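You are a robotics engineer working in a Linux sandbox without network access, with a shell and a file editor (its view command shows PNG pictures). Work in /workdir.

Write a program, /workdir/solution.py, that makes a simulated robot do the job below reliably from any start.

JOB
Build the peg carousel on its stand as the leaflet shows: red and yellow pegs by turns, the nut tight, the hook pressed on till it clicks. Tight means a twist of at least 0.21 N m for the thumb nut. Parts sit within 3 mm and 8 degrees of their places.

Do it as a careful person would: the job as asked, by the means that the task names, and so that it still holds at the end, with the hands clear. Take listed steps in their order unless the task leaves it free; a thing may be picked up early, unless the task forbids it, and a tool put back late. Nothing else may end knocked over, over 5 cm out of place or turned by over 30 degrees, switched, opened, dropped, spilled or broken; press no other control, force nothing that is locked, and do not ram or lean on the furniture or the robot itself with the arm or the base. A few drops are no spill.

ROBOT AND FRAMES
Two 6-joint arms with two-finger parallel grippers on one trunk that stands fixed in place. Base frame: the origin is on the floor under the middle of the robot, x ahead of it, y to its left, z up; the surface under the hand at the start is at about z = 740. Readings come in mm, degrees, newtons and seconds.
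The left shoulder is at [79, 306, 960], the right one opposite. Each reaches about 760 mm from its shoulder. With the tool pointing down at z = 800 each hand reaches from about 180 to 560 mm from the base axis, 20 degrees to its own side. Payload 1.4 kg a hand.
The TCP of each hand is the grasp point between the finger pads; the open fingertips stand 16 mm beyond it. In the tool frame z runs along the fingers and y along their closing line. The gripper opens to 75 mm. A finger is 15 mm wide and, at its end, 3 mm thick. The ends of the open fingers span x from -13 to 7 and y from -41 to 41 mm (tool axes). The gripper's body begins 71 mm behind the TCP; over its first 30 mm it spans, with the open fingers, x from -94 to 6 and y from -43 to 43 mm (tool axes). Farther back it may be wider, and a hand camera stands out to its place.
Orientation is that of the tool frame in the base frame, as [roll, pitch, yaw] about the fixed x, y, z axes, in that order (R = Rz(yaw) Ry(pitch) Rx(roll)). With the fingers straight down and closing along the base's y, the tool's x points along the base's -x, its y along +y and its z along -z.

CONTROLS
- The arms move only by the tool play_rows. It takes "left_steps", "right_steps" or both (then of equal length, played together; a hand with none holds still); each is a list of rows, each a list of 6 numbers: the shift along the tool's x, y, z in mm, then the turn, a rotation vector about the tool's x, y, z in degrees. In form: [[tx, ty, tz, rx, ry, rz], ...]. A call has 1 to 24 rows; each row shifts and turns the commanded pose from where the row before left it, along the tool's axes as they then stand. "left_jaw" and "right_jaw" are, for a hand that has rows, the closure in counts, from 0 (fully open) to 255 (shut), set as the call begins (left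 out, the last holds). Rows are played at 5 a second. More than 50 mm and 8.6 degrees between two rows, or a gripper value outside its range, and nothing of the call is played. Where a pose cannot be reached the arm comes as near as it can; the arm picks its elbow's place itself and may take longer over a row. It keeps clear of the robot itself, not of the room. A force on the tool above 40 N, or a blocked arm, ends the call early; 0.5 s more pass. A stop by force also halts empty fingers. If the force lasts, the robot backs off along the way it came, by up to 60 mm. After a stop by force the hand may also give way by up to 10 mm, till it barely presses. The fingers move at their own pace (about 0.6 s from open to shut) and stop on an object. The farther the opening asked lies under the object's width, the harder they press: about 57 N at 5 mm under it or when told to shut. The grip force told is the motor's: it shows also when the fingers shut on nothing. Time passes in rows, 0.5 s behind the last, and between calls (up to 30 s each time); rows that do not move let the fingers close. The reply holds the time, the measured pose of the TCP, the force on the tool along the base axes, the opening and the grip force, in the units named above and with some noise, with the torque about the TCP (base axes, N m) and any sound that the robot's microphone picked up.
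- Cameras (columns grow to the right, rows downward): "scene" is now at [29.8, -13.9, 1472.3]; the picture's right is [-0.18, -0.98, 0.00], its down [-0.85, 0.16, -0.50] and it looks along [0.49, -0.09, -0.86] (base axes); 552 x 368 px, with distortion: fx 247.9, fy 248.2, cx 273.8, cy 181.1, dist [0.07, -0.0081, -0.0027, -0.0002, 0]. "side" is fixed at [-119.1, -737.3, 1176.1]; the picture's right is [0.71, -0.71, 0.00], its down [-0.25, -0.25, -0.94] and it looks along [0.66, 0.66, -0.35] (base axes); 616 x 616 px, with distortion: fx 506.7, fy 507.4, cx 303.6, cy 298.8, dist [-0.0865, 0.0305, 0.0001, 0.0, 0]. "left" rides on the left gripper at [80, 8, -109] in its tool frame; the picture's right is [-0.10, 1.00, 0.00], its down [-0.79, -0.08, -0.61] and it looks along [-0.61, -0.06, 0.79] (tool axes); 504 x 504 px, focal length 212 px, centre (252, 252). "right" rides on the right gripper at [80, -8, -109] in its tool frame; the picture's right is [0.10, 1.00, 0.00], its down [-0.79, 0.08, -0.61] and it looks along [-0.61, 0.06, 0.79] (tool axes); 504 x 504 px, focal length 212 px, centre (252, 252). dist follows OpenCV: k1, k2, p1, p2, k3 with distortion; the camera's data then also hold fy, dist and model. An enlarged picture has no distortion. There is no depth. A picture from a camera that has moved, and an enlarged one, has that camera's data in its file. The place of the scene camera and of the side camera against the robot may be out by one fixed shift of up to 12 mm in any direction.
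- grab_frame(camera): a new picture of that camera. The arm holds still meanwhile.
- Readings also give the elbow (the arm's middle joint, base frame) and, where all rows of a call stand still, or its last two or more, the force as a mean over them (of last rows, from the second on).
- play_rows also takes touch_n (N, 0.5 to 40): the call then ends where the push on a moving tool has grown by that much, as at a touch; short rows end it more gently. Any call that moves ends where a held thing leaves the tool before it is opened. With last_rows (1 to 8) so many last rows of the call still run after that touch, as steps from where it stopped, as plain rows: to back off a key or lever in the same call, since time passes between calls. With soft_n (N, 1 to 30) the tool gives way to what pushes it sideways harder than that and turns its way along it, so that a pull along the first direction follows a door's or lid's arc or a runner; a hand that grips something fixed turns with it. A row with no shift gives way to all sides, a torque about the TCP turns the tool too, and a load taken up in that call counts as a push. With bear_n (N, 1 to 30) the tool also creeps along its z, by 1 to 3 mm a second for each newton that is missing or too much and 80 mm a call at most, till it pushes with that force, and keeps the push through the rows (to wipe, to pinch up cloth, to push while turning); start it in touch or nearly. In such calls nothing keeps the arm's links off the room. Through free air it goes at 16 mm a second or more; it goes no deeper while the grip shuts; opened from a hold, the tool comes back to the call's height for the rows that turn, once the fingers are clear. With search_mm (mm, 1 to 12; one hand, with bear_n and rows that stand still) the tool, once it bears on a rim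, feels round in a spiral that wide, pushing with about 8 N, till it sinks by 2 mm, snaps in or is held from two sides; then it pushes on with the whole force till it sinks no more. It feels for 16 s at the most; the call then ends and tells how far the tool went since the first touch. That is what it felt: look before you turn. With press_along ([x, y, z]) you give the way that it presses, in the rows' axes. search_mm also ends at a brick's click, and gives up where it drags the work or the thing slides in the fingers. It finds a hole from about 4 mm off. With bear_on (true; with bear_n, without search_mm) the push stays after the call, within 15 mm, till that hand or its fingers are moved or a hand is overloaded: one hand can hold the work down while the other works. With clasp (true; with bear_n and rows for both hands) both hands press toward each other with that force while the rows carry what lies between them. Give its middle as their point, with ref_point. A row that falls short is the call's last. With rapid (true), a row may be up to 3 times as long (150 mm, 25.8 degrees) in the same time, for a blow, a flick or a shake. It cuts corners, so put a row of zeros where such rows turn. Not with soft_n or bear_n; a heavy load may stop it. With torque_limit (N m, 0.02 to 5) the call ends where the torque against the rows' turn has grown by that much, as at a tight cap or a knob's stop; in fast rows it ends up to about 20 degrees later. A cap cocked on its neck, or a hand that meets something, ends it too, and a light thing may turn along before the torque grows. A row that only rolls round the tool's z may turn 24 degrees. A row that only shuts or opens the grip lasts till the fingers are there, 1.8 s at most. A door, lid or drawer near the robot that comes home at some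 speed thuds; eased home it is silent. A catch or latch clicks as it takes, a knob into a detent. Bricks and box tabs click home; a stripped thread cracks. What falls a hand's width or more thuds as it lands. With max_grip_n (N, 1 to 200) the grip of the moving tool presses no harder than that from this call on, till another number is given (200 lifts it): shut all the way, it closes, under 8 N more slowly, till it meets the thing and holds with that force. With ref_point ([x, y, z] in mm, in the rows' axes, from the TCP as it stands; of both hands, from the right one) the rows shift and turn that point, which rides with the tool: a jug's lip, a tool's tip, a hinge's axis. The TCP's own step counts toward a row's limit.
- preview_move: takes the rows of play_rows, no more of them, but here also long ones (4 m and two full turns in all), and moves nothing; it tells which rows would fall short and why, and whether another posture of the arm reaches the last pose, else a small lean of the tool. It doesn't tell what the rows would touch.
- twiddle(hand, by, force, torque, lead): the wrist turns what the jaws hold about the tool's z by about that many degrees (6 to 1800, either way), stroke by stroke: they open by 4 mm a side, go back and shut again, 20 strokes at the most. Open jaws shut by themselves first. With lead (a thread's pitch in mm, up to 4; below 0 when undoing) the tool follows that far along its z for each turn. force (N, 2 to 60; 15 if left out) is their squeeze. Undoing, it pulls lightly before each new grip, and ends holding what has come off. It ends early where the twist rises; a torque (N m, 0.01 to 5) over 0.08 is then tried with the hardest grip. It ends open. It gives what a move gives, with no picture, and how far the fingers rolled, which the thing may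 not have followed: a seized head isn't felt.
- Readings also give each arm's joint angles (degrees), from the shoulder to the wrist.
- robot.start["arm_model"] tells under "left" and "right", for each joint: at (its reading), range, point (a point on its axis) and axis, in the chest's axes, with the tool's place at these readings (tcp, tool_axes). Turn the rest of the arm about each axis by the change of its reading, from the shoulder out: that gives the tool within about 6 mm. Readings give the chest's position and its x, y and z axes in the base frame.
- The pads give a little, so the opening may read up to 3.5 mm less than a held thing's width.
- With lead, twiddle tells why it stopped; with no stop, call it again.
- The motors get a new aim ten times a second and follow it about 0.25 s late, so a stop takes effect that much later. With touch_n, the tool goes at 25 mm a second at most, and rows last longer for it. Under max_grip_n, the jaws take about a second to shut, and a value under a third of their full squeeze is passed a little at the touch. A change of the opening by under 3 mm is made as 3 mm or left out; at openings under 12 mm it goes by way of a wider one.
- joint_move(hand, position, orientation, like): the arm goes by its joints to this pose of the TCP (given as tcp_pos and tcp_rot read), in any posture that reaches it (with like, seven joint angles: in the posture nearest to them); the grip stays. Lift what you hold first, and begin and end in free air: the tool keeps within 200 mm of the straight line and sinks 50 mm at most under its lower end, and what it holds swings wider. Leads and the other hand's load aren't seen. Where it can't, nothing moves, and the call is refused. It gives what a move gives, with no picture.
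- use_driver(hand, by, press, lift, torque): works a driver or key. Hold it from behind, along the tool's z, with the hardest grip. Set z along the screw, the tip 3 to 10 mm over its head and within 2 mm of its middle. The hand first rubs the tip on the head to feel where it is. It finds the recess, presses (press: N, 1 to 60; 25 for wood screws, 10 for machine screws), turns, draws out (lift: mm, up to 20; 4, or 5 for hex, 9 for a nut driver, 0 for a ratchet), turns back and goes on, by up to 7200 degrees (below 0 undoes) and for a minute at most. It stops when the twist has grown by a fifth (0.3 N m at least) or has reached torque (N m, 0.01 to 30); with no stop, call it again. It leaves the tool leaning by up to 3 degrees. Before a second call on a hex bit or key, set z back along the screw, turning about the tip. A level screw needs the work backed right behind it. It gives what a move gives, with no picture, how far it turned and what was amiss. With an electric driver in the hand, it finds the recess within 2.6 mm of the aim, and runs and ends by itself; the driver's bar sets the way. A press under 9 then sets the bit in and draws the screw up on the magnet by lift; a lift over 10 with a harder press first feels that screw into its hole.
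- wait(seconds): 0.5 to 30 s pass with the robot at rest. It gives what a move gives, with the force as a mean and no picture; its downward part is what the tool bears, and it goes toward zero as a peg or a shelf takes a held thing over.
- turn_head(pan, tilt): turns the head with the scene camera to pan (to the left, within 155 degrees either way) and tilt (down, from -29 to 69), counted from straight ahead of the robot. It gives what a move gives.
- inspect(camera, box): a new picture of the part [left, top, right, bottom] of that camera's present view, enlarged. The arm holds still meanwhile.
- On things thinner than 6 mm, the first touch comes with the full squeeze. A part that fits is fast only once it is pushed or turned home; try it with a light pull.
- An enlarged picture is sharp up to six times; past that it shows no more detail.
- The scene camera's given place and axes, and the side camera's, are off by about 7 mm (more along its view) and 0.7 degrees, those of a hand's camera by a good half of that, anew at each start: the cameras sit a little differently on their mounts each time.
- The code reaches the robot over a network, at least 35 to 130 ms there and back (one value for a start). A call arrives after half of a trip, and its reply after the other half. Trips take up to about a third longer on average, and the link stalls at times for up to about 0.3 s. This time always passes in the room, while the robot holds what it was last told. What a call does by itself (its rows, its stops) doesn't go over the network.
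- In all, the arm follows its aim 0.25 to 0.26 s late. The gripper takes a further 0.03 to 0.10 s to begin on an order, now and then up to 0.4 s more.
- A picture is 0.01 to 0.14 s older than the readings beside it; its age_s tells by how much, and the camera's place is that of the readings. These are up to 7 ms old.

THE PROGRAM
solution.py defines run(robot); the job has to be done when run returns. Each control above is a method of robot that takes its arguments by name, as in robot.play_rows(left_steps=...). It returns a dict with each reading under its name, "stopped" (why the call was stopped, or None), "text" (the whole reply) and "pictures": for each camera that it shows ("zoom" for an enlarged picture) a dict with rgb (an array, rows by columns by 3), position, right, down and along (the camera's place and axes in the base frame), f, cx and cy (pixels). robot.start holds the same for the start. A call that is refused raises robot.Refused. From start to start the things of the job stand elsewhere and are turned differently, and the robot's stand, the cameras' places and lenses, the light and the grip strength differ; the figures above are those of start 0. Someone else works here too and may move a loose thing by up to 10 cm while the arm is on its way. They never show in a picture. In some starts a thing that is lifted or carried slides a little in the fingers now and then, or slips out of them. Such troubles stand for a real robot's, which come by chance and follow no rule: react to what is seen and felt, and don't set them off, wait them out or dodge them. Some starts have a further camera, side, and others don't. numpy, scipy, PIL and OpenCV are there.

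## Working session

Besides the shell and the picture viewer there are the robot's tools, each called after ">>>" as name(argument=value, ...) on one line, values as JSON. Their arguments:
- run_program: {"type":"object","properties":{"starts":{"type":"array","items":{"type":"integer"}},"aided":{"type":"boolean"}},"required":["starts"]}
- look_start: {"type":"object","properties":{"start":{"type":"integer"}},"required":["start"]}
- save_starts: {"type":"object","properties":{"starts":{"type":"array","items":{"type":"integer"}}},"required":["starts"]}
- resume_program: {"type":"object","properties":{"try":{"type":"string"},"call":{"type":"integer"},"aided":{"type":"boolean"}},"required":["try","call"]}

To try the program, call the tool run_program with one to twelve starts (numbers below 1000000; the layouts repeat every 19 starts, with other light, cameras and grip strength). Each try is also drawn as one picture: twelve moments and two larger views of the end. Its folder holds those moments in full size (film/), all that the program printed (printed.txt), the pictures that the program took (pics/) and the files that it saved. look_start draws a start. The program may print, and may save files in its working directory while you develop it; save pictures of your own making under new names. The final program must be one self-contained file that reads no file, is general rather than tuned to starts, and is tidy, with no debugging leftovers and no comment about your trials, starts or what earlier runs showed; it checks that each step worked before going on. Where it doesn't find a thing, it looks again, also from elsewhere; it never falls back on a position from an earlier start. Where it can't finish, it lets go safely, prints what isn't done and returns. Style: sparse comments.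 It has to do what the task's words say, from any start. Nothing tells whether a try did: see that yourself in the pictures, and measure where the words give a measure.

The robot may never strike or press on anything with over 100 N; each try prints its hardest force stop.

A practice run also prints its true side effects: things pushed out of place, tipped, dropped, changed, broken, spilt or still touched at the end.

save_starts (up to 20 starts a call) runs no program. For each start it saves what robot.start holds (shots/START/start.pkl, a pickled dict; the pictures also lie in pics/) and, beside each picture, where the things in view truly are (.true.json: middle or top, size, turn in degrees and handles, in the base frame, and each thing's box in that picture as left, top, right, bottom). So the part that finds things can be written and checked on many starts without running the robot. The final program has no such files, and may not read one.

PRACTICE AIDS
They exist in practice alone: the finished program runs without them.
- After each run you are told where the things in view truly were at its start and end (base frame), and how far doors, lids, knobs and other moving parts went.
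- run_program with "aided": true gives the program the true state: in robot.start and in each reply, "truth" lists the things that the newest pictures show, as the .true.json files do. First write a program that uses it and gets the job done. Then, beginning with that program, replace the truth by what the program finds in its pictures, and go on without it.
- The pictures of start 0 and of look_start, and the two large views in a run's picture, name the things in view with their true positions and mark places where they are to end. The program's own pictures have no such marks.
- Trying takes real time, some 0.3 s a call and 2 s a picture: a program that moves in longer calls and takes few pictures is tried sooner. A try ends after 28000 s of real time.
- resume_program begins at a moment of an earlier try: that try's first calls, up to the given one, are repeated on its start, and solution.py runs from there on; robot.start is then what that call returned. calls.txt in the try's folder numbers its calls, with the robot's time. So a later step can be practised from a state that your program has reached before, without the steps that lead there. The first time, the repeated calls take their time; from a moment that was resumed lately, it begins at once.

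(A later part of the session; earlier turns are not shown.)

```bash
cd /workdir && cat src/k_fasten.py src/l_job.py src/m_run.py dev/full.py
```

```text
# ---------------------------------------------------------------- fitting parts

# The point of a part that goes in first, how far it goes in, and how well it has to be aimed.
MATE = {'arm': (0, 0, -10.4), 'red': (0, 0, -50), 'yellow': (0, 0, -50), 'cover': (0, 0, 0), 'nut': (0, 0, 0), 'hook': (0, 0, 0)}
ENTRY = {'arm': 10.4, 'red': 50.2, 'yellow': 50.2, **{kind: STUD_TOP - z for kind, z in STACK.items()}}
SLACK = {'arm': 0.35, 'red': 0.7, 'yellow': 0.7, 'cover': 0.45, 'nut': 0.45, 'hook': 0.4}
# How high over its place a part stays till it is screwed or pressed home.
PROUD = {'nut': 8.7, 'hook': 3.0}
PITCH, TWIST, WRIST_FRICTION = 1.5, 0.29, 0.08


def nut_grip(tilt):
    """A grip that keeps the fingertips above the nut's underside."""
    R = rot(EY, tilt) @ DOWN
    return pose(R, [0, 0, 2.2 + 6 * abs(R[2, 0])] - R @ [1, 0, TIP])


class Fitter(Handler):
    """Fits parts to the carousel, screws the nut down and presses the hook home."""

    def seat(self, place, seat):
        """Where a pose on the ideal carousel lies on the real one. A seat with no place is one in the rack."""
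        base = self.socket(place)
        return (base.T @ inv(PLACES['arm'][base.place][0]) if base else self.world.hub if place else STILL) @ seat

    def sight(self, eyes, place, seat):
        """Look at the part in the last of some hands and at its place. Returns the tool's pose for the part to sit there."""
        arm = eyes[-1]
        part = arm.held
        mouth = apply(self.seat(place, seat), MATE[part.kind]) + EZ * ENTRY[part.kind]
        views = self.anchored(eyes, place, np.r_[apply(arm.load(), part.shape.corners), round_about(mouth, 12)], [(part.shape, arm.load())])
        self.see_held(arm, views)
        return self.seat(place, seat) @ arm.grip

    def hover(self, arm, place, seat):
        """Bring the held part over its place, and the other hand to watch. Returns the hands that see it."""
        part, other, T = arm.held, self.other(arm), self.seat(place, seat)
        self.park(other)
        self.travel(arm, arm.joints(shifted(T, EZ * HOVER[part.kind]) @ arm.grip)[0])
        self.look(arm)
        mouth = apply(T, MATE[part.kind]) + EZ * ENTRY[part.kind]
        points = np.r_[apply(arm.load(), SKINS[part.shape][::30]), round_about(mouth + 8 * EZ, 5)]
        watched = self.watch(other, points, self.world.bodies(), mouth - (arm.tool() @ arm.mount)[:3, 3])
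        return [other, arm][not watched:]

    def lower(self, eyes, place, seat, target, drop):
        """Try the held part in its place, and lower it to the end if it goes in. Returns how high it stays."""
        arm = eyes[-1]
        kind = arm.held.kind

        def height(T):
            return offset_from(arm.tool(), T, apply(inv(arm.grip), MATE[kind]))[2]

        above = shifted(target, EZ * (ENTRY[kind] + 2.5))
        arm.line(above, step=4)
        left = arm.settle(above, apply(inv(arm.grip), MATE[kind]), near=(SLACK[kind], SLACK[kind], 1.0), lean=0.7)
        e0 = offset_from(arm.tool(), above, apply(inv(arm.grip), MATE[kind]))  #DBG
        arm.line(shifted(target, EZ * (ENTRY[kind] - 7.5)), step=1.7, free=False)
        e1 = offset_from(arm.tool(), target, apply(inv(arm.grip), MATE[kind]))  #DBG
        target = self.sight(eyes, place, seat)
        note('enter', place, 'left %.1f' % left, e0, e1, offset_from(arm.tool(), target, apply(inv(arm.grip), MATE[kind])), arm.force)  #DBG
        if height(target) < ENTRY[kind] - 2.5:
            arm.line(shifted(target, EZ * (drop if kind in PEGS else -2.0)), step=3, free=False)
            if abs(height(target) - drop) > 2.5:
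                target = self.sight(eyes, place, seat)
            note('down', offset_from(arm.tool(), target, apply(inv(arm.grip), MATE[kind])), arm.force)  #DBG
        return height(target)

    def fit(self, arm, place, seat, drop):
        """Put the held part in its place, let go and see that it sits. Returns False if its grip won't do for that."""
        part, planned = arm.held, self.seat(place, seat) @ arm.grip
        with self.trying(arm, planned):
            eyes = self.hover(arm, place, seat)
            for attempt in range(7):
                target = self.sight(eyes, place, seat)
                low = shifted(target, EZ * drop)[None]
                if gripper_room(low, arm.width, self.world.cloud())[0] < -1 or arm.joints(low)[1] < 0 or gap(planned, target)[1] > 25:
                    note('poor grip', gap(planned, target), gripper_room(low, arm.width, self.world.cloud()), arm.joints(low)[1])  #DBG
                    self.planner.failed[arm.hand].append(target)
                    arm.line(shifted(arm.tool(), EZ * 12))
                    return False
                search = SLACK[part.kind] * min(attempt // 2, 2) * (rot(EZ, 137.5 * attempt) @ EX)
                high = self.lower(eyes, place, seat, shifted(target, search), drop)
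                if high < PROUD.get(part.kind, drop) + 4.5:
                    break
                arm.line(shifted(arm.tool(), EZ * (ENTRY[part.kind] + 5 - min(high, ENTRY[part.kind]))), step=2)
            else:
                raise Trouble(f'a {part.kind} does not go in')
            if part.kind == 'hook':
                part.fast = self.press_home(arm)
            self.release(arm, shifted(self.seat(place, seat), EZ * high * (part.kind == 'nut')), place)
            if not self.sits(part, eyes):
                raise Trouble(f'a {part.kind} does not sit')
        return True

    def bear(self, arm, point, forces):
        """Bear down with a point of the tool, with each of some forces in turn."""
        lead = arm.lead(arm.q, point, 1.0)
        arm.play([arm.q + lead * f + np.where(lead > 0, arm.lag[1], arm.lag[0]) * np.minimum(np.abs(lead) * f, 1) for f in forces])

    def press_home(self, arm):
        """Press the held hook down. Returns whether it clicked."""
        point, heard = inv(arm.grip)[:3, 3], self.rig.clicks
        T0 = arm.tool()  #DBG
        with contextlib.suppress(Trouble):
            for force in range(6, 34, 3):
                self.bear(arm, point, [force - 2, force - 1, force])
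                note('press', force, offset_from(arm.tool(), T0, point), arm.force, arm.moment)  #DBG
                if self.rig.clicks > heard:
                    break
            self.bear(arm, point, [force * 0.6, force * 0.3, 0])
        return self.rig.clicks > heard

    def best_stroke(self):
        """The hand and grip that turn the nut farthest in one go, with the first and the last angle."""
        yaws, cloud, best = np.arange(-360.0, 360, 5), self.world.cloud(), (0, None)
        for arm in self.arms.values():
            for tilt in np.arange(-45, 46, 5):
                T = pose(rot(EZ, yaws), apply(self.world.hub, EZ * STACK['nut'])) @ nut_grip(tilt)
                q, margin = arm.joints(T)
                fine = (margin > 5) & (arm.joints(shifted(T, 40 * EZ))[1] > 0) & (self.world.wrist_room(arm.hand, q) > 15)
                if fine.any():
                    fine[fine] = gripper_room(shifted(T[fine], 6 * EZ), 46, cloud) > 3
                    ends = np.flatnonzero(np.diff(np.r_[0, fine, 0])).reshape(-1, 2)
                    for first, last in ends:
                        worth = min(yaws[last - 1] - yaws[first], 190) - abs(tilt)
                        best = max(best, (worth, (arm, nut_grip(tilt), yaws[last - 1], yaws[first])), key=lambda b: b[0])
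        if best[1] is None:
            raise Trouble('no hand can turn the nut')
        return best[1]

    def nut_height(self, arm, nut):
        self.look(arm)
        if not self.refit(nut, [self.zoom(arm, round_about(nut.centre, 20))], spread([1, 1, 3], 1)):
            raise Trouble('the nut is not seen on the stud')
        nut.T = pose(None, nut.T[:3, 3])
        return nut.T[2, 3] - STACK['nut']

    def tighten(self, nut):
        """Run the nut down with a light grip, then twist it tight in small steps."""
        arm, grip, first, last = self.best_stroke()
        note('stroke', arm.hand, to_vec(grip), first, last)  #DBG
        self.park(self.other(arm))

        def at(yaws, sink=0.0):
            return shifted(pose(rot(EZ, yaws), nut.T[:3, 3]) @ grip, np.multiply.outer(-np.asarray(sink), EZ))

        def sweep(a, b):
            return np.linspace(a, b, int(abs(b - a) / 8) + 2)[1:]

        arm.jaw(46)
        self.travel(arm, arm.joints(at(first, -30))[0])
        self.nut_height(arm, nut)
        arm.line(at(first), step=5)
        force, before = 40, np.inf
        for stroke in range(60):
            gap_left = self.nut_height(arm, nut)
            firm = gap_left < 0.8 or (gap_left < 1.6 and before - gap_left < 0.15)
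            before = gap_left
            if arm.settle(at(first), near=(1.0, 1.0, 0.7), lean=1.0) > 2.5:
                raise Trouble('the fingers do not get round the nut')
            e0 = offset_from(arm.tool(), at(first), ORIGIN)  #DBG
            arm.jaw(0, force if firm else 10)
            note('regrip', 'gap %.2f' % gap_left, firm, e0, offset_from(arm.tool(), at(first), ORIGIN), arm.width, arm.squeeze)  #DBG
            if firm:
                twist, end = self.twist(arm, at, first, last)
                if twist >= TWIST:
                    arm.jaw(46)
                    arm.line(shifted(arm.tool(), 30 * EZ), step=6)
                    nut.fast = True
                    return
                force = min(force + 10, 80) if twist > 0.12 else force
            else:
                end = max(last, first - max(gap_left - 0.2, 0.5) / PITCH * 360)
                yaws = sweep(first, end)
                path = arm.joints(at(yaws, (first - yaws) / 360 * PITCH))[0]
                arm.follow([q + arm.lead(q, ORIGIN, 2.0) for q in path], free=False)
                note('turned', first - end, offset_from(arm.tool(), at(end), ORIGIN), arm.force, arm.moment, arm.width)  #DBG
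            arm.jaw(46)
            arm.follow(arm.joints(at(sweep(end, first), -1.0))[0])
        raise Trouble('the nut does not get tight')

    def twist(self, arm, at, yaw, last):
        """Turn the gripped nut step by step. Returns the twist that it stood, beyond the wrist's friction, and the angle."""
        felt, most = [0.0, 0.0], 0.0
        while yaw > last + 3 and most < TWIST and most - max(felt[-4:]) < 0.08:
            yaw = max(yaw - (10 if max(felt[-2:]) < 0.1 and len(felt) > 4 else 3.5), last)
            arm.follow([arm.joints(at(yaw))[0]], free=False)
            felt.append(arm.moment[2] - WRIST_FRICTION)
            most = max(most, np.mean(felt[-3:]))
            note('twist', yaw, '%.2f' % felt[-1], offset_from(arm.tool(), at(yaw), ORIGIN), arm.width)  #DBG
        return most, yaw


# ---------------------------------------------------------------- the job

class Builder(Fitter):
    """Decides what to do next, till the carousel stands."""

    def open_places(self, kinds):
        filled = [p.place for p in self.world.parts]
        return [place for kind in kinds for place in PLACES[kind] if place not in filled]

    def seats(self, part):
        """The open seats for a part. The far arms go in first, as the near ones would be in the hand's way."""
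        places = self.open_places([part.kind])
        if part.kind == 'arm':
            places = [p for p in places if abs(wrap(p[1])) == min(abs(wrap(a)) for _, a in places)]
        return [(place, T) for place in places for T in PLACES[part.kind][place]]

    def plan(self, part, aside=False, holder=None):
        goals = np.array([self.seat(*seat) for seat in self.seats(part)])
        t = time.process_time()  #DBG
        leg = Route(self.planner, part, goals, holder).first_leg(aside)
        note('plan', part.kind, 'held' if holder else part.centre.round(), 'aside' * aside, leg.hand, leg.action, '%.1f' % leg.cost, 'cpu %.1f' % (time.process_time() - t))  #DBG
        return leg

    def lay(self, arm, target):
        """Put the held part on the mat or hang it in the rack. Returns whether it was let go."""
        if hanging(target):
            return self.fit(arm, None, target, 0.0)
        self.put_down(arm, target)
        return True

    def move(self, part, leg, aside=False):
        """Take a part up and bring it to its place, or to a spot from where it gets there more easily."""
        if not self.pick(part, leg):
            return
        arm = self.arms[leg.hand]
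        for _ in range(5):
            leg = self.plan(part, aside, arm)
            if leg.cost == NEVER or leg.action == 'take':
                break
            if leg.action == 'pass':
                arm = self.hand_over(arm, leg)
            elif self.lay(arm, leg.target) if leg.action == 'stop' else self.fit(arm, *self.seats(part)[leg.target], leg.detail):
                return
        raise Trouble(f'no way on with a {part.kind}')

    def perched(self, part):
        """Whether a peg hangs by a corner of its head on the outside of the rack, from where it may fall."""
        x, y, z = part.centre
        return part.kind in PEGS and 35 < z < 42 and 8 < min(abs(x - slot) for slot in RACK_X) < 27 and RACK_Y[0] - 12 < y < RACK_Y[1] + 12

    def shut_in(self, part):
        """Whether the growing carousel would make a part hard to get at."""
        if np.hypot(*part.centre[:2]) > 260:
            return False
        cloud = self.world.cloud(part)
        later = self.planner.takes(part, np.r_[cloud, CAROUSELS[part.kind]]).min()
        return later > 3.2 and later > self.planner.takes(part, cloud).min() + 1.0

    def make_room(self):
        """Move a part that is badly off where it is. Returns whether there was one."""
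        loose = sorted((p for p in self.world.loose() if p.moves < 3), key=lambda p: p.centre[0])
        for part in itertools.chain(filter(self.perched, loose), filter(self.shut_in, loose)):
            leg = self.plan(part, part.kind != 'arm')
            if leg.cost < NEVER:
                self.move(part, leg, part.kind != 'arm')
                return True
        return False

    def free(self, part):
        """Help a part that can't be taken: put a neighbour aside or slide it. Returns whether anything was tried."""
        near = [p for p in self.world.loose() if p is not part and np.linalg.norm(p.centre - part.centre) < 170]
        near.sort(key=lambda p: np.linalg.norm(p.centre - part.centre))
        for n, other in enumerate(near[:4]):
            if self.planner.takes(part, self.world.cloud(part, *near[:n + 1])).min() < NEVER:
                leg = self.plan(other, aside=True)
                if leg.cost < NEVER:
                    self.move(other, leg, aside=True)
                    return True
        way = plan_slide(self.planner, part)
        if way:
            self.slide(part, *way)
        return bool(way)

    def step(self):
        """The kinds of part whose turn it is, or None."""
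        slack = [p.kind for p in self.world.parts if p.place and p.kind in ('nut', 'hook') and not p.fast]
        return next((step for step in STEPS if self.open_places(step) or step[0] in slack), None)

    def advance(self, step):
        """Do the next thing for a step."""
        if not self.open_places(step):
            part = next(p for p in self.world.parts if p.kind in step and p.place)
            if part.kind == 'nut':
                return self.tighten(part)
            part.place = None
        if step == STEPS[0] and self.make_room():
            return
        due = [p for p in self.world.loose() if p.kind in step and self.open_places([p.kind])]
        if not due:
            raise Trouble(f'no {step[0]} is seen')
        due.sort(key=lambda p: self.planner.takes(p, self.world.cloud(p)).min())
        best = (Leg(), None)
        for part in due:
            best = min(best, (self.plan(part), part), key=lambda b: b[0].cost)
            if best[0].cost < 3.5:
                break
        if best[1]:
            self.move(best[1], best[0])
        elif not any(self.free(part) for part in due):
            raise Trouble(f'a {due[0].kind} is out of reach')

    def clear(self):
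        """Get the hands free and away from the work."""
        for arm in self.arms.values():
            if arm.held and arm.width < 3:
                arm.held = None
            if self.room(arm, arm.q[None])[0] < 10:
                if arm.held:
                    arm.line(shifted(arm.tool(), 25 * EZ), step=4)
                else:
                    arm.jaw(min(arm.width + 9, 75))
                    arm.line(backed(arm.tool(), 40), step=5)
        for arm in self.arms.values():
            if arm.held:
                leg = self.plan(arm.held, True, arm)
                if not self.lay(arm, leg.target if leg.action == 'stop' else arm.held.lay):
                    raise Trouble('a part could not be put down')

    def undone(self):
        if self.world is None:
            return ['nothing is built']
        missing = [f'{len(self.open_places([kind]))} x {kind} not in place' for kind in SHAPES if self.open_places([kind])]
        return missing + [f'{p.kind} not fast' for p in self.world.parts if p.kind in ('nut', 'hook') and p.place and not p.fast]

    def build(self):
        """Work till a look at the whole shows the job done."""
        troubles, troubled, checked = 0, False, STEPS[0]
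        for _ in range(150):
            save_state(self)  #DBG
            try:
                step = self.step()
                if troubled or (step != checked and step in (STEPS[1], PEGS, None)):
                    self.clear()
                    self.survey()
                    troubled, checked = False, self.step()
                elif step:
                    self.advance(step)
                else:
                    return
            except (Trouble, self.rig.robot.Refused) as trouble:
                note('TROUBLE', trouble)  #DBG
                troubled, troubles = True, troubles + 1
                if troubles > 24:
                    raise
        raise Trouble('the work does not come to an end')

    def leave(self):
        """Put down what is held and take the hands away, as far as that goes."""
        for _ in range(3 * bool(self.world)):
            with contextlib.suppress(Trouble, self.rig.robot.Refused):
                self.clear()
                for arm in self.arms.values():
                    self.park(arm)
                return


def run(robot):
    builder = Builder(robot)
    try:
        builder.begin()
        builder.build()
    except (Trouble, robot.Refused) as trouble:
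        print('Giving up:', trouble)
        builder.leave()
    print('Not done: ' + ', '.join(builder.undone()) if builder.undone() else 'The carousel is built.')


def run(robot):
    global LIMIT
    LIMIT = @LIMIT@
    try:
        if 'STATE' in globals():
            w = load_state(Builder, robot, STATE)
        else:
            w = _LOG['w'] = Builder(robot)
            w.begin()
        w.build()
    except Exception:
        note(traceback.format_exc())
    note('UNDONE', w.undone())
    print('UNDONE', w.undone())
```

```bash
cd /workdir && cat src/h_plan.py src/h_route.py
```

```text
# ---------------------------------------------------------------- grasps and places

LOOK_BACK, NOTHING, NEVER = 55.0, np.zeros((0, 4)), np.inf
DOWN = np.diag([-1.0, 1, -1])
# A sure grasp will do to fit a part, an interim one only to move it, and in a rough one the part turns as the fingers close.
SURE, INTERIM, ROUGH = range(3)
PAD = np.stack(np.meshgrid(np.linspace(-1, 1, 9), np.linspace(-1, 1, 9)), -1).reshape(-1, 2)


def grip_patches(kind):
    """Where a part can be pinched: middle, closing axis, width, long axis, half sizes, a good pad area, cost, grade."""
    around = rot(EZ, np.arange(0.0, 180, 15)) @ EX
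    if kind == 'arm':
        return ([((x, 0, 5.8), axis, width, EX, (18, 5.2), 170, abs(x - 36) / 100, grade)
                 for x in (8, 24, 36, 48, 62) for axis, width, grade in ((EY, 12, SURE), (EZ, 11.6, INTERIM))]
                + [((94.5, 0, 4), EY, 21.6, EX, (13, 3.6), 110, 0.7, INTERIM), ((0, 0, -5.5), EX, 15.4, EY, (3.5, 4), 45, 1.2, INTERIM)]
                + [((94.5, y, 4), EZ, 8, EX, (13, 2.4), 55, 0.9, INTERIM) for y in (-8.4, 8.4)]
                + [((x, 0, 5.8), rot(EX, a) @ EY, 16.2, EX, (18, 1.5), 40, 1.0, ROUGH)
                   for x in (14, 36, 60) for a in (18, 28, 38, 52, 62, 72, -18, -28, -38, -52, -62, -72)])
    if kind == 'cover':
        return [((0, 0, 9.3), axis, 30, EZ, (6, 3), 55, 0, SURE) for axis in around]
    if kind == 'nut':
        return ([((0, 0, 5.4), axis, 29, EZ, (5.3, 3), 50, 0, SURE) for axis in around]
                + [((0, 0, 5.4), EZ, 10.7, EX, (10, 10), 100, 0.5, INTERIM)])
    if kind == 'hook':
        spokes = rot(EX, np.array([-12.5, 12.5, 37.5, 62.5, 87.5, 112.5, 137.5, 162.5, 187.5])) @ EY
        return ([((0, 0, 9), axis, 20, EZ, (8.5, 3), 70, 0, SURE) for axis in around]
                + [((0, 0, 74), EX, 7.3, EY, (8, 3), 80, 0.3, SURE), ((0, 5, 34), EX, 7.3, EZ, (9, 4), 80, 0.6, SURE)]
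                + [(55.1 * EZ + 19.4 * s, s, 7.6, np.cross(EX, s), (4, 2), 30, 0.9, INTERIM) for s in spokes]
                + [(55.1 * EZ, s, 46, np.cross(EX, s), (4, 2), 30, 0.8, INTERIM) for s in spokes[:2]])
    return [((0, 0, 7), EX, 17, EZ, (6, 9), 100, 0, SURE), ((0, 0, 7), EY, 21, EZ, (6, 7), 100, 0, SURE),
            ((0, 0, -16), EY, 10, EZ, (12, 8), 120, 0.4, INTERIM), ((0, 0, -36), EY, 10, EZ, (10, 6), 100, 0.5, INTERIM),
            ((0, 0, -16), EX, 17, EZ, (12, 5), 100, 0.5, INTERIM), ((0, 0, -32), EX, 16, EZ, (8, 5), 90, 0.7, INTERIM)]


def backed(T, distance):
    return shifted(T, -np.asarray(distance, float)[..., None] * T[..., :3, 2])


def unlike(poses, T):
    """How far each of some tool poses is from another; 1 is clearly another grasp."""
    turn = (3 - np.einsum('nij,ij->n', poses[:, :3, :3], T[:3, :3])) / 0.3
    return np.sqrt(np.maximum(turn, 0) + (np.linalg.norm(poses[:, :3, 3] - T[:3, 3], axis=1) / 18) ** 2)


class Grasps:
    """Tool poses in a part's frame, each with the part's width there, a cost for a poor hold and a grade."""

    def __init__(self, T, width, cost, grade):
        self.T, self.width, self.cost, self.grade = T, width, cost, grade

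    @classmethod
    def of(cls, kind):
        rows = []
        for middle, axis, width, long, half, good, cost, grade in grip_patches(kind):
            patch = middle + (PAD * half) @ [long, np.cross(axis, long)]
            for y in (axis, -axis):
                R = rot(y, np.arange(0, 360, 2.5 if kind == 'cover' else 7.5)) @ np.c_[np.cross(y, long), y, long]
                for depth in (1.5, 4.0, 7.0, 10.5):
                    T = pose(R, middle - R @ [1 - 0.3 * depth, 0, TIP - depth])
                    P = apply(inv(T), patch)
                    inside = np.minimum(np.minimum(TIP - P[..., 2], 7 - P[..., 0]), P[..., 0] + 5 + 0.87 * (TIP - P[..., 2]))
                    share = ramp(inside, -0.5, 1.5).mean(1) * 4 * half[0] * half[1] / good
                    costs = np.where(share > 0.35, cost + 3 * np.maximum(1 - share, 0) ** 2, NEVER)
                    rows.append((T, np.full(len(T), float(width)), costs, np.full(len(T), grade)))
        grasps = cls(*map(np.concatenate, zip(*rows)))
        grasps, own = grasps[np.isfinite(grasps.cost)], marked(SKINS[SHAPES[kind]][::2])
        if kind == 'arm':
            own = np.r_[own, own[own[:, 0] > 79] - [4, 0, 0, 0]]
        for back, extra in ((0, 0), (0, 8), (20, 8), (40, 8)):
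            grasps = grasps[gripper_room(backed(grasps.T, back), grasps.width + extra, own) > extra * 0.3 - 0.8]
        return grasps

    def __getitem__(self, k):
        return Grasps(self.T[k], self.width[k], self.cost[k], self.grade[k])

    def __len__(self):
        return len(self.cost)

    def with_grip(self, T, width, grade):
        """These grasps and, as the last, one as it has turned out."""
        return Grasps(np.r_[self.T, [T]], np.r_[self.width, width], np.r_[self.cost, 9.0], np.r_[self.grade, grade])

    def varied(self, costs, count):
        """Hands and grasps that are cheap and unlike each other."""
        costs = costs.copy()
        for _ in range(count):
            h, g = np.unravel_index(costs.argmin(), costs.shape)
            if not np.isfinite(costs[h, g]):
                return
            yield h, g
            costs[h, unlike(self.T, self.T[g]) < 1] = NEVER


GRASPS = {kind: Grasps.of(kind) for kind in SHAPES if kind != 'yellow'}
GRASPS['yellow'] = GRASPS['red']


def places(kind):
    """The places of a kind of part on the hub: a name and the poses that count as the same."""
    def spun(p, step, phase=0):
        return pose(rot(EZ, np.arange(0.0, 360, step) + phase), p)

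    if kind == 'arm':
        return {('arm', a): spun(rot(EZ, a) @ [SOCKET_RADIUS, 0, HUB_TOP], 360, a) for a in SPOKES}
    if kind in PEGS:
        return {(kind, a): spun(rot(EZ, a) @ [EYE_RADIUS, 0, HUB_TOP + 8], 180, a) for a in SPOKES[kind == 'yellow'::2]}
    return {(kind, 0): spun([0, 0, STACK[kind]], 20)}


PEGS = ('red', 'yellow')
STEPS = (('arm',), ('cover',), ('nut',), ('hook',), PEGS)
EYE_RADIUS, STACK = 122.7, {'cover': 73.1, 'nut': 88.4, 'hook': 101.3}
HOVER = {'arm': 22.0, 'red': 64.0, 'yellow': 64.0, 'cover': 50.0, 'nut': 35.0, 'hook': 26.0}
PLACES = {kind: places(kind) for kind in SHAPES}
# A peg may slide the last bit into its eye by itself.
DROPS = {kind: (0.0, 5.0, 11.0) if kind in PEGS else (0.0,) for kind in SHAPES}


def carousel(kind):
    """The cloud of what may be built by the time a kind of part has its turn."""
    last = next(n for n, step in enumerate(STEPS) if kind in step)
    kinds = [k for step in STEPS[:last + 1] for k in step if k != kind or len(PLACES[k]) > 1]
    return cloud_of([(SHAPES[k], poses[0]) for k in kinds for poses in PLACES[k].values()], 1.0)


CAROUSELS = {kind: carousel(kind) for kind in SHAPES}


# ---------------------------------------------------------------- plans

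HOP, PASS, DETOUR, HAND_GAP = 1.3, 1.4, 6.0, 5.0
OPENINGS = (20.0, 9.0)
COMPASS = rot(EZ, np.arange(0, 360, 22.5)) @ EX
EXITS = np.r_[[EZ], unit(COMPASS + 1.7 * EZ), unit(COMPASS + 0.7 * EZ), unit(COMPASS + 0.15 * EZ)]
STABLE = {'arm': [0], 'red': [1, 2], 'yellow': [1, 2], 'cover': [0], 'nut': [0], 'hook': [1, 2]}
SLOTS = np.array([pose(rot(EZ, yaw), [x, y, RACK_TOP]) for x in RACK_X for y in range(-330, -205, 15) for yaw in (90.0, 270.0)])


def hanging(T):
    return T[..., 2, 3] == RACK_TOP


class Leg:
    """What a hand does next with a part: fit it, stop with it on the mat, pass it on, or just take it and see."""

    def __init__(self, cost=NEVER, h=0, g=0, action='take', target=None, detail=None):
        self.cost, self.hand, self.g, self.action, self.target, self.detail = cost, HANDS[h], g, action, target, detail

    def __lt__(self, other):
        return self.cost < other.cost


class Planner:
    """Judges tool poses by the arms' reach, by the room round them and by what has failed there."""

    def __init__(self, arms, world):
        self.arms, self.world, self.rng, self.failed = arms, world, np.random.default_rng(0), {hand: [] for hand in HANDS}

    def reach(self, hand, T, rise=0.0):
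        """The cost of a hand's posture at tool poses, also when backed off and lifted."""
        cost = sum((1.2 * (unlike(T, X) < 1) for X in self.failed[hand]), np.zeros(len(T)))
        for X, weight in ((T, 1.0), (backed(T, LOOK_BACK), 0.2), (shifted(T, rise * EZ), 0.5)):
            k = np.flatnonzero(np.isfinite(cost))
            q, margin = self.arms[hand].joints(X[k])
            strain = 1.2 * np.exp(-np.maximum(margin, 0) / 8) + 0.5 * np.exp((26 - np.maximum(q[:, 2], 26)) / 20)
            cost[k] += np.where(margin > 2, weight * strain, NEVER)
            if X is T:
                cost += 0.1 * (q[:, 5] / 90) ** 2 + 0.6 * (1 + T[:, 2, 2])
                fine = np.isfinite(cost)
                cost[fine] += np.where(self.world.wrist_room(hand, q[fine]) > 10, 0, NEVER)
        return cost

    def access(self, T, width, cloud):
        """The cost of the tight spots on the way to tool poses, and the opening to come with."""
        cost, opening = np.full(len(T), NEVER), width + OPENINGS[0]
        for extra, price in zip(OPENINGS, (0, 0.35)):
            room = np.minimum(floor_room(T, width + extra) * 2 + 1, 8.0)
            for back in (0, 8, 20, 36, LOOK_BACK):
                todo = np.flatnonzero((room > 1.2) & (cost > price + 0.1))
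                if len(todo):
                    room[todo] = np.minimum(room[todo], gripper_room(backed(T[todo], back), width[todo] + extra, cloud))
            new = np.where((room > 1.2) & (cost > price + 0.1), price + 1.5 * ((8 - room) / 7) ** 2, NEVER)
            cost, opening = np.minimum(cost, new), np.where(new < cost, width + extra, opening)
        fine = np.flatnonzero(np.isfinite(cost))
        if len(fine):
            cost[fine] += 0.7 * (least(SIGHT_FIELD, T[fine], cloud[::2], SIGHT.points) < 0)
        return cost, opening

    def exits(self, part, cloud):
        """The shifts that take a lying part clear without catching on anything, the steepest first."""
        steps, found = np.arange(0, 76, 5.0), []
        for way in EXITS:
            room = part_room(part.kind, shifted(np.array([part.T] * len(steps)), steps[:, None] * way), cloud)
            clear = (room > 8) & (steps >= 30)
            end = clear.argmax() if clear.any() else len(steps) - 1
            if room[:end + 1].min() > min(room[0], 1.0) - 1.7 and room[end] > 3:
                found.append(way * steps[end])
                if way[2] == 1 or len(found) == 4:
                    break
        return found

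    def lifts(self, part, T, width, cloud):
        """For each tool pose, the shift that takes the part clear, or zeros."""
        lifts = np.zeros((len(T), 3))
        for way in self.exits(part, cloud):
            k = np.flatnonzero(~lifts.any(1))
            for share in (0.3, 0.6, 1.0):
                k = k[gripper_room(shifted(T[k], share * way), width[k], cloud) > 0.5]
            lifts[k] = way
        return lifts

    def takes(self, part, cloud):
        """For each hand and grasp, the cost of taking a part up."""
        grasps = GRASPS[part.kind]
        cost = Stops(self, grasps, part.T[None], 30, cloud).checked(0) + grasps.cost
        g = np.flatnonzero(np.isfinite(cost).any(0))
        cost[:, g[~self.lifts(part, part.T @ grasps.T[g], grasps.width[g], cloud).any(1)]] = NEVER
        return cost

    def spots(self, part, rests, cloud, count=100):
        """Free places on the mat or in the rack where a part may be put down, and a cost for each."""
        rng, n = self.rng, 1500
        T = pose(rot(EZ, rng.uniform(0, 360, n)), np.c_[rng.uniform(-170, 110, n), rng.uniform(-370, 370, n), np.zeros(n)])
        T = T @ np.array(rests)[np.arange(n) % len(rests)]
        T = np.concatenate([part.spots[~hanging(part.spots)], T])
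        P = apply(T, block(*zip(part.shape.low, part.shape.high)))
        T = T[(floor_height(P - 8 * EX) == 0).all(1) & (floor_height(P) == 0).all(1) & (np.linalg.norm(P[..., :2], axis=2).min(1) > 105)]
        T = T[part_room(part.kind, T, cloud) > 12][:count]
        others = [p for p in self.world.loose() if p is not part]
        if part.kind in PEGS:
            T = np.r_[SLOTS[part_room(part.kind, SLOTS, cloud_of([(HUB, STILL)] + [p.body for p in others])) > 10], T]
        apart = np.linalg.norm(apply(T, part.shape.centre)[:, None] - np.array([p.centre for p in others] + [ORIGIN]), axis=2)
        return T, np.where(hanging(T), 0.3, 1.5) * np.exp(-(apart / 70) ** 2).sum(1)

    def meeting(self, left, right, cloud):
        """The cost and the pose of a part in the air at which both hands have it by these grasps."""
        wrists = unit(apply(left, -TOOL_OFFSET) - apply(right, -TOOL_OFFSET))
        ways = [unit([x, 1, z]) for x in (-0.5, 0, 0.5) for z in (-0.45, 0, 0.45)]
        R = np.concatenate([rot(way, np.arange(0.0, 360, 15)) @ swing(wrists, way) for way in ways])
        middle = apply(inv(self.world.kit), ORIGIN)[1]
        spots = np.array([[x, middle + y, z] for x in (-135, -70) for y in (-70, 0, 70) for z in (120, 170, 235)])
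        X = pose(R, spots[:, None] - R @ (left[:3, 3] + right[:3, 3]) / 2).reshape(-1, 4, 4)
        cost = 0.3 * self.reach('left', X @ left) + 0.3 * self.reach('right', X @ right) + np.repeat(spots[:, 2] - 120, len(R)) / 250
        best = np.argsort(cost)[:150]
        best = best[np.isfinite(cost[best])]
        for T in (left, backed(left, LOOK_BACK), right, backed(right, LOOK_BACK)):
            best = best[np.minimum(gripper_room(X[best] @ T, 50, cloud), floor_room(X[best] @ T, 50)) > 16]
        return (cost[best[0]], X[best[0]]) if len(best) else (NEVER, None)


class Stops:
    """The cost of each hand and grasp at some poses of a part. Obstacles are looked at only when asked for."""

    def __init__(self, planner, grasps, poses, rise, cloud, wanted=True):
        self.planner, self.grasps, self.poses, self.cloud = planner, grasps, poses, cloud
        self.cost = np.full((len(poses), 2, len(grasps)), NEVER, np.float32)
        self.known = np.zeros((len(poses), len(grasps)), bool)
        n, g = np.nonzero((poses[:, 2, :3] @ grasps.T[:, :3, 2].T < -0.15) & wanted)
        T = poses[n] @ grasps.T[g]
        for h, hand in enumerate(HANDS):
            self.cost[n, h, g] = planner.reach(hand, T, np.broadcast_to(rise, (len(poses), 1))[n])
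        n, g = np.nonzero(np.isfinite(self.cost).any(1))
        low = floor_room(poses[n] @ grasps.T[g], grasps.width[g] + OPENINGS[1]) < 0.1
        self.cost[n[low], :, g[low]] = NEVER

    def check(self, n, g):
        n, g = np.unique(np.c_[n, g][~self.known[n, g]], axis=0).T
        if len(n):
            self.cost[n, :, g] += self.planner.access(self.poses[n] @ self.grasps.T[g], self.grasps.width[g], self.cloud)[0][:, None]
            self.known[n, g] = True

    def checked(self, n):
        g = np.flatnonzero(np.isfinite(self.cost[n]).any(0))
        self.check(np.full(len(g), n), g)
        return self.cost[n]

    def best(self, start):
        """The least total cost, with its pose, hand and grasp."""
        for _ in range(30):
            total = (self.cost + start).ravel()
            order = np.flatnonzero(np.isfinite(total))
            if not len(order):
                break
            order = order[np.argsort(total[order])]
            n, h, g = np.unravel_index(order, self.cost.shape)
            done = self.known[n, g]
            k = done.argmax()
            if done[k] and total[order[k]] < total[order[0]] + 0.15:
                return total[order[k]], n[k], h[k], g[k]
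            self.check(n[~done][:80], g[~done][:80])
        total = np.where(self.known[:, None], self.cost + start, NEVER)
        return (total.min(), *np.unravel_index(total.argmin(), total.shape))


class Route:
    """The ways of taking a part, lying or held, to one of some goal poses."""

    def __init__(self, planner, part, goals, holder=None):
        self.planner, self.part, self.goals, self.grasps = planner, part, goals, GRASPS[part.kind]
        self.cloud = planner.world.cloud(part)
        if holder:
            self.grasps = self.grasps.with_grip(holder.grip, holder.width, holder.grade)
            start = np.full((2, len(self.grasps)), NEVER)
            start[HANDS.index(holder.hand), -1] = 0
        else:
            start = planner.takes(part, self.cloud)
        rough = np.where(self.grasps.grade == ROUGH, start, NEVER)
        self.unsure = Leg(rough.min() + HOP + 2.2, *np.unravel_index(rough.argmin(), rough.shape))
        self.start = np.where(self.grasps.grade == ROUGH, NEVER, start)
        self.end = None

    def first_leg(self, aside=False):
        """The first leg of the cheapest way. A part that goes aside is only put down where it can be had later."""
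        if not np.isfinite(self.start).any():
            return self.unsure
        part = self.part
        if aside:
            self.cloud = np.r_[self.cloud, CAROUSELS[part.kind]]
        drops = np.tile(DROPS[part.kind], len(self.goals))[:, None]
        goals = shifted(np.repeat(self.goals, len(DROPS[part.kind]), 0), drops * EZ)
        self.end = Stops(self.planner, self.grasps, goals, HOVER[part.kind] - drops, self.planner.world.cloud(part), self.grasps.grade == SURE)
        self.end.cost += drops[..., None] / 25
        if aside:
            return min(self.by_stop(NEVER), self.unsure)
        cost, n, h, g = self.end.best(self.start)
        best = Leg(cost, h, g, 'fit', n // len(DROPS[part.kind]), drops[n, 0])
        if best.cost > self.start.min() + HOP + 0.6:
            best = min(best, self.by_stop(best.cost))
        if best.cost > self.start.min() + PASS + 0.9 and part.kind not in ('nut', 'cover'):
            best = min(best, self.by_passing(best.cost))
        return min(best, self.unsure)

    def by_stop(self, limit):
        grasps, start, part = self.grasps, self.start, self.part
        rests = [RESTS[part.kind][n][0] for n in STABLE[part.kind]]
        if part.kind == 'arm':
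            rests.append(max((T for T, _ in RESTS['arm']), key=lambda T: T[2, :3] @ part.lay[2, :3]))
        spots, crowding = self.planner.spots(part, rests, self.cloud)
        onward = self.end.cost.min(0) + grasps.cost
        sparse = (np.arange(len(grasps)) % 3 == 0) & (grasps.cost < 1.2) & (grasps.grade != ROUGH)
        wanted = np.isfinite(start).any(0) & (start.min(0) < start.min() + 2) | np.isfinite(onward).any(0) & sparse
        middle = Stops(self.planner, grasps, spots, np.where(hanging(spots), HOVER['red'], 30)[:, None], self.cloud, wanted)
        bound = (middle.cost + start).min((1, 2)) + HOP + crowding
        bound += np.minimum((middle.cost + onward).min((1, 2)), DETOUR + middle.cost.min((1, 2)))
        best = Leg(limit)
        for s in np.argsort(bound)[:10]:
            if bound[s] < best.cost - 0.1:
                there = middle.checked(s)
                h, g = np.unravel_index((start + there).argmin(), there.shape)
                cost = start[h, g] + there[h, g] + HOP + crowding[s] + min(self.end.best(there + grasps.cost)[0], DETOUR + there.min())
                best = min(best, Leg(cost, h, g, 'stop', spots[s]))
        if best.action != 'stop':
            return Leg()
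        part.spots = np.r_[[best.target], part.spots[:3]]
        return best

    def beside(self, g, wanted):
        """The cost of each wanted grasp while the other hand has the part by grasp g."""
        grasps, T = self.grasps, self.grasps.T[g]
        cost = np.full(len(grasps), NEVER)
        k = np.flatnonzero(wanted & (grasps.cost < 1.2) & (grasps.grade != ROUGH) & (grasps.T[:, :3, 2] @ T[:3, 2] < 0.45))
        k = k[::len(k) // 400 + 1]
        cloud = np.r_[gripper_cloud(T, grasps.width[g] + 6), gripper_cloud(backed(T, 25), grasps.width[g] + 12)[::3]]
        room = np.full(len(k), HAND_GAP + 10)
        for back in (0, 20, 45):
            todo = room > HAND_GAP
            room[todo] = np.minimum(room[todo], gripper_room(backed(grasps.T[k[todo]], back), grasps.width[k[todo]] + 14, cloud))
        cost[k] = np.where(room > HAND_GAP, grasps.cost[k] + ((HAND_GAP + 10 - room) / 10) ** 2, NEVER)
        return cost

    def by_passing(self, limit):
        """Hand the part over, and back again if only the first hand can fit it."""
        grasps, best, backs = self.grasps, Leg(limit), {}
        onward = self.end.cost.min(0)
        for h, g in grasps.varied(self.start, 7):
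            base = self.start[h, g] + PASS
            if base + onward.min() > best.cost - 0.2:
                break
            there = np.full(onward.shape, NEVER)
            there[1 - h] = self.beside(g, np.isfinite(onward[1 - h]))
            for twice in (False, True):
                if twice and base + PASS + onward[h].min() + 0.5 < best.cost:
                    if h not in backs:
                        ends = np.where(np.arange(2)[:, None] == h, onward + grasps.cost, NEVER)
                        backs[h] = np.min([self.beside(last, True) + self.end.best(np.where(
                            (np.arange(2)[:, None] == h) & (unlike(grasps.T, grasps.T[last]) < 0.5), grasps.cost, NEVER))[0]
                            for _, last in grasps.varied(ends, 4)], 0)
                    there[1 - h] = self.beside(g, np.isfinite(backs[h])) + PASS + backs[h]
                elif twice:
                    break
                for _ in range(4):
                    cost, taker = (there.min(), there[1 - h].argmin()) if twice else self.end.best(there)[::3]
                    if base + cost >= best.cost:
                        break
                    effort, X = self.planner.meeting(*grasps.T[[g, taker] if h == 0 else [taker, g]], self.cloud)
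                    best = min(best, Leg(base + cost + effort, h, g, 'pass', X, taker))
                    if effort < 0.8:
                        break
                    there[:, unlike(grasps.T, grasps.T[taker]) < 1] = NEVER
        return best if best.action == 'pass' else Leg()


# ---------------------------------------------------------------- sliding a part that can't be grasped

RUN_UP = 6.0
TIPS = both_fingers(rectangle((-5, 7), (0, 2.8), TIP), 0)
LEANS = np.array([rot(EZ, way) @ rot(EY, -tilt) @ DOWN @ rot(EZ, roll) for tilt in (0, 14, 28, 42, 52, 59)
                  for way in range(0, 360 if tilt else 1, 15) for roll in range(0, 360, 30 if tilt else 15)])


def strokes(part):
    """Yields a point for the fingertips, a way, and the part's pose after each 5 mm of that way.

    The cover is drawn along by its top, any other part is pushed from behind."""
    P = apply(part.T, SKINS[part.shape])
    middle, inertia = P.mean(0), P[:, :2].var(0).sum()
    for way in COMPASS:
        if part.kind == 'cover':
            for touch in apply(part.T, np.r_[circle(10.5, 15.3, 4), circle(32, 3.2, 6)]):
                yield touch, way, shifted(np.array([part.T] * 27), np.arange(27)[:, None] * 5 * way)
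            continue
        for aside in np.array([0, -1, 1, -2, 2, -3, 3, -4.5, 4.5, -6, 6]) * np.sqrt(inertia) / 4:
            near = P[np.abs((P - middle) @ np.cross(EZ, way) - aside) < 4]
            if len(near):
                touch, poses = middle + aside * np.cross(EZ, way) + ((near - middle) @ way).min() * way, [part.T]
                touch[2] = max(near[:, 2].min() + 1, floor_height(touch - RUN_UP * way) + 2.5, floor_height(touch) + 2.5)
                while len(poses) < 23 and gap(poses[-1], part.T)[1] < 80:
                    at, centre = apply(poses[-1] @ inv(part.T), np.array([touch, middle]))
                    lever = (at - centre) * [1, 1, 0]
                    turn = np.degrees(np.cross(lever, 5 * way)[2] / (inertia + lever @ lever))
                    poses.append(shifted(turned(poses[-1], rot(EZ, turn), at), 5 * way))
                yield touch, way, np.array(poses)


def finger_stroke(planner, part, touch, way, length, cloud):
    """The cheapest way for shut fingers to make a stroke: the cost, the hand and its pose at the first touch."""
    pushing = part.kind != 'cover'
    tips = TIPS @ np.swapaxes(LEANS, 1, 2)
    share = np.exp(tips @ (way * pushing - EZ) / 1.5)[..., None]
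    T = pose(LEANS, touch - np.c_[((share * tips).sum(1) / share.sum(1))[:, :2], tips[..., 2].min(1)])
    start, end = shifted(T, -RUN_UP * way if pushing else 3 * EZ), shifted(T, way * length)
    cost = np.array([planner.reach(hand, start, 20) + 0.5 * planner.reach(hand, end, 20) for hand in HANDS])
    k = np.flatnonzero(np.isfinite(cost).any(0))
    for back in (0, 15):
        k = k[gripper_room(backed(start[k], back), 0, cloud_of([part.body])) > 1.0]
    room = np.full(len(T), 8.0)
    for X in ([backed(X, back) for back in (0, 15, 35, LOOK_BACK) for X in (start, end)]
              + [shifted(T, way * d) for d in np.arange(0, length, 7.0)]):
        if len(k):
            room[k] = np.minimum(room[k], np.minimum(gripper_room(X[k], 0, cloud), 4 * floor_room(X[k], 0)))
            k = k[room[k] > 2]
    if not len(k):
        return NEVER, None, None
    cost = cost[:, k] + (8 - room[k]) / 6
    h, n = np.unravel_index(cost.argmin(), cost.shape)
    return cost[h, n], HANDS[h], T[k[n]]


def plan_slide(planner, part):
    """How to slide a part to where it can be grasped: a hand, its pose at the first touch and a shift; or None."""
    cloud, own = planner.world.cloud(part), SKINS[part.shape][::3]
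    snug = min(part_room(part.kind, part.T[None], cloud)[0], 2)
    options, ends, costs = [], [], []
    for touch, way, poses in strokes(part):
        P = apply(poses, own)
        height = (P[..., 2] - floor_height(P)).min(1)
        inside = (P[..., :2] > [MAT_X[0] - 5, WORK_Y[0] + 20]).all((1, 2)) & (P[..., :2] < [WORK_X[1], WORK_Y[1] - 20]).all((1, 2))
        rub = snug - part_room(part.kind, poses, cloud)
        for n in {min(n, len(poses) - 1) for n in (4, 7, 11, 18, 26)}:
            if inside[n] and height[:n + 1].min() > min(height[0], 0) - 2:
                options.append((touch, way, 5.0 * n))
                ends.append(poses[n])
                costs.append(n / 30 + gap(poses[n], part.T)[1] / 60 + 3.0 * (rub[:n + 1].max() > 1.5))
    grasps = GRASPS[part.kind]
    grasps = grasps[planner.rng.permutation(len(grasps))[:800]]
    stops = Stops(planner, grasps, np.array(ends), 30, np.r_[cloud, CAROUSELS[part.kind]])
    worth = grasps.cost + 2.0 * (grasps.grade == ROUGH)
    shoulders = apply(inv(planner.world.kit), np.array(list(ARM_BASE.values())))
    far = np.linalg.norm(apply(np.array(ends), part.shape.centre)[:, None, :2] - shoulders[:, :2], axis=2).min(1)
    hopeless = DETOUR + np.abs(far - 450) / 50 - np.array([length for *_, length in options]) / 100
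    bound = costs + np.minimum((stops.cost + worth).min((1, 2)), hopeless)
    best = (NEVER, None)
    for s in np.argsort(bound):
        if bound[s] > best[0] - 0.5:
            break
        cost = costs[s] + min((stops.checked(s) + worth).min(), hopeless[s])
        if cost < best[0] - 0.5:
            touch, way, length = options[s]
            effort, hand, T = finger_stroke(planner, part, touch, way, length, cloud)
            best = min(best, (cost + effort, (hand, T, way * length)), key=lambda b: b[0])
    note('slide', part.kind, '%.1f' % best[0], best[1] and (best[1][0], best[1][1][:3, 2], apply(inv(part.T) @ best[1][1], TIP * EZ), best[1][2]))  #DBG
    return best[1]
```

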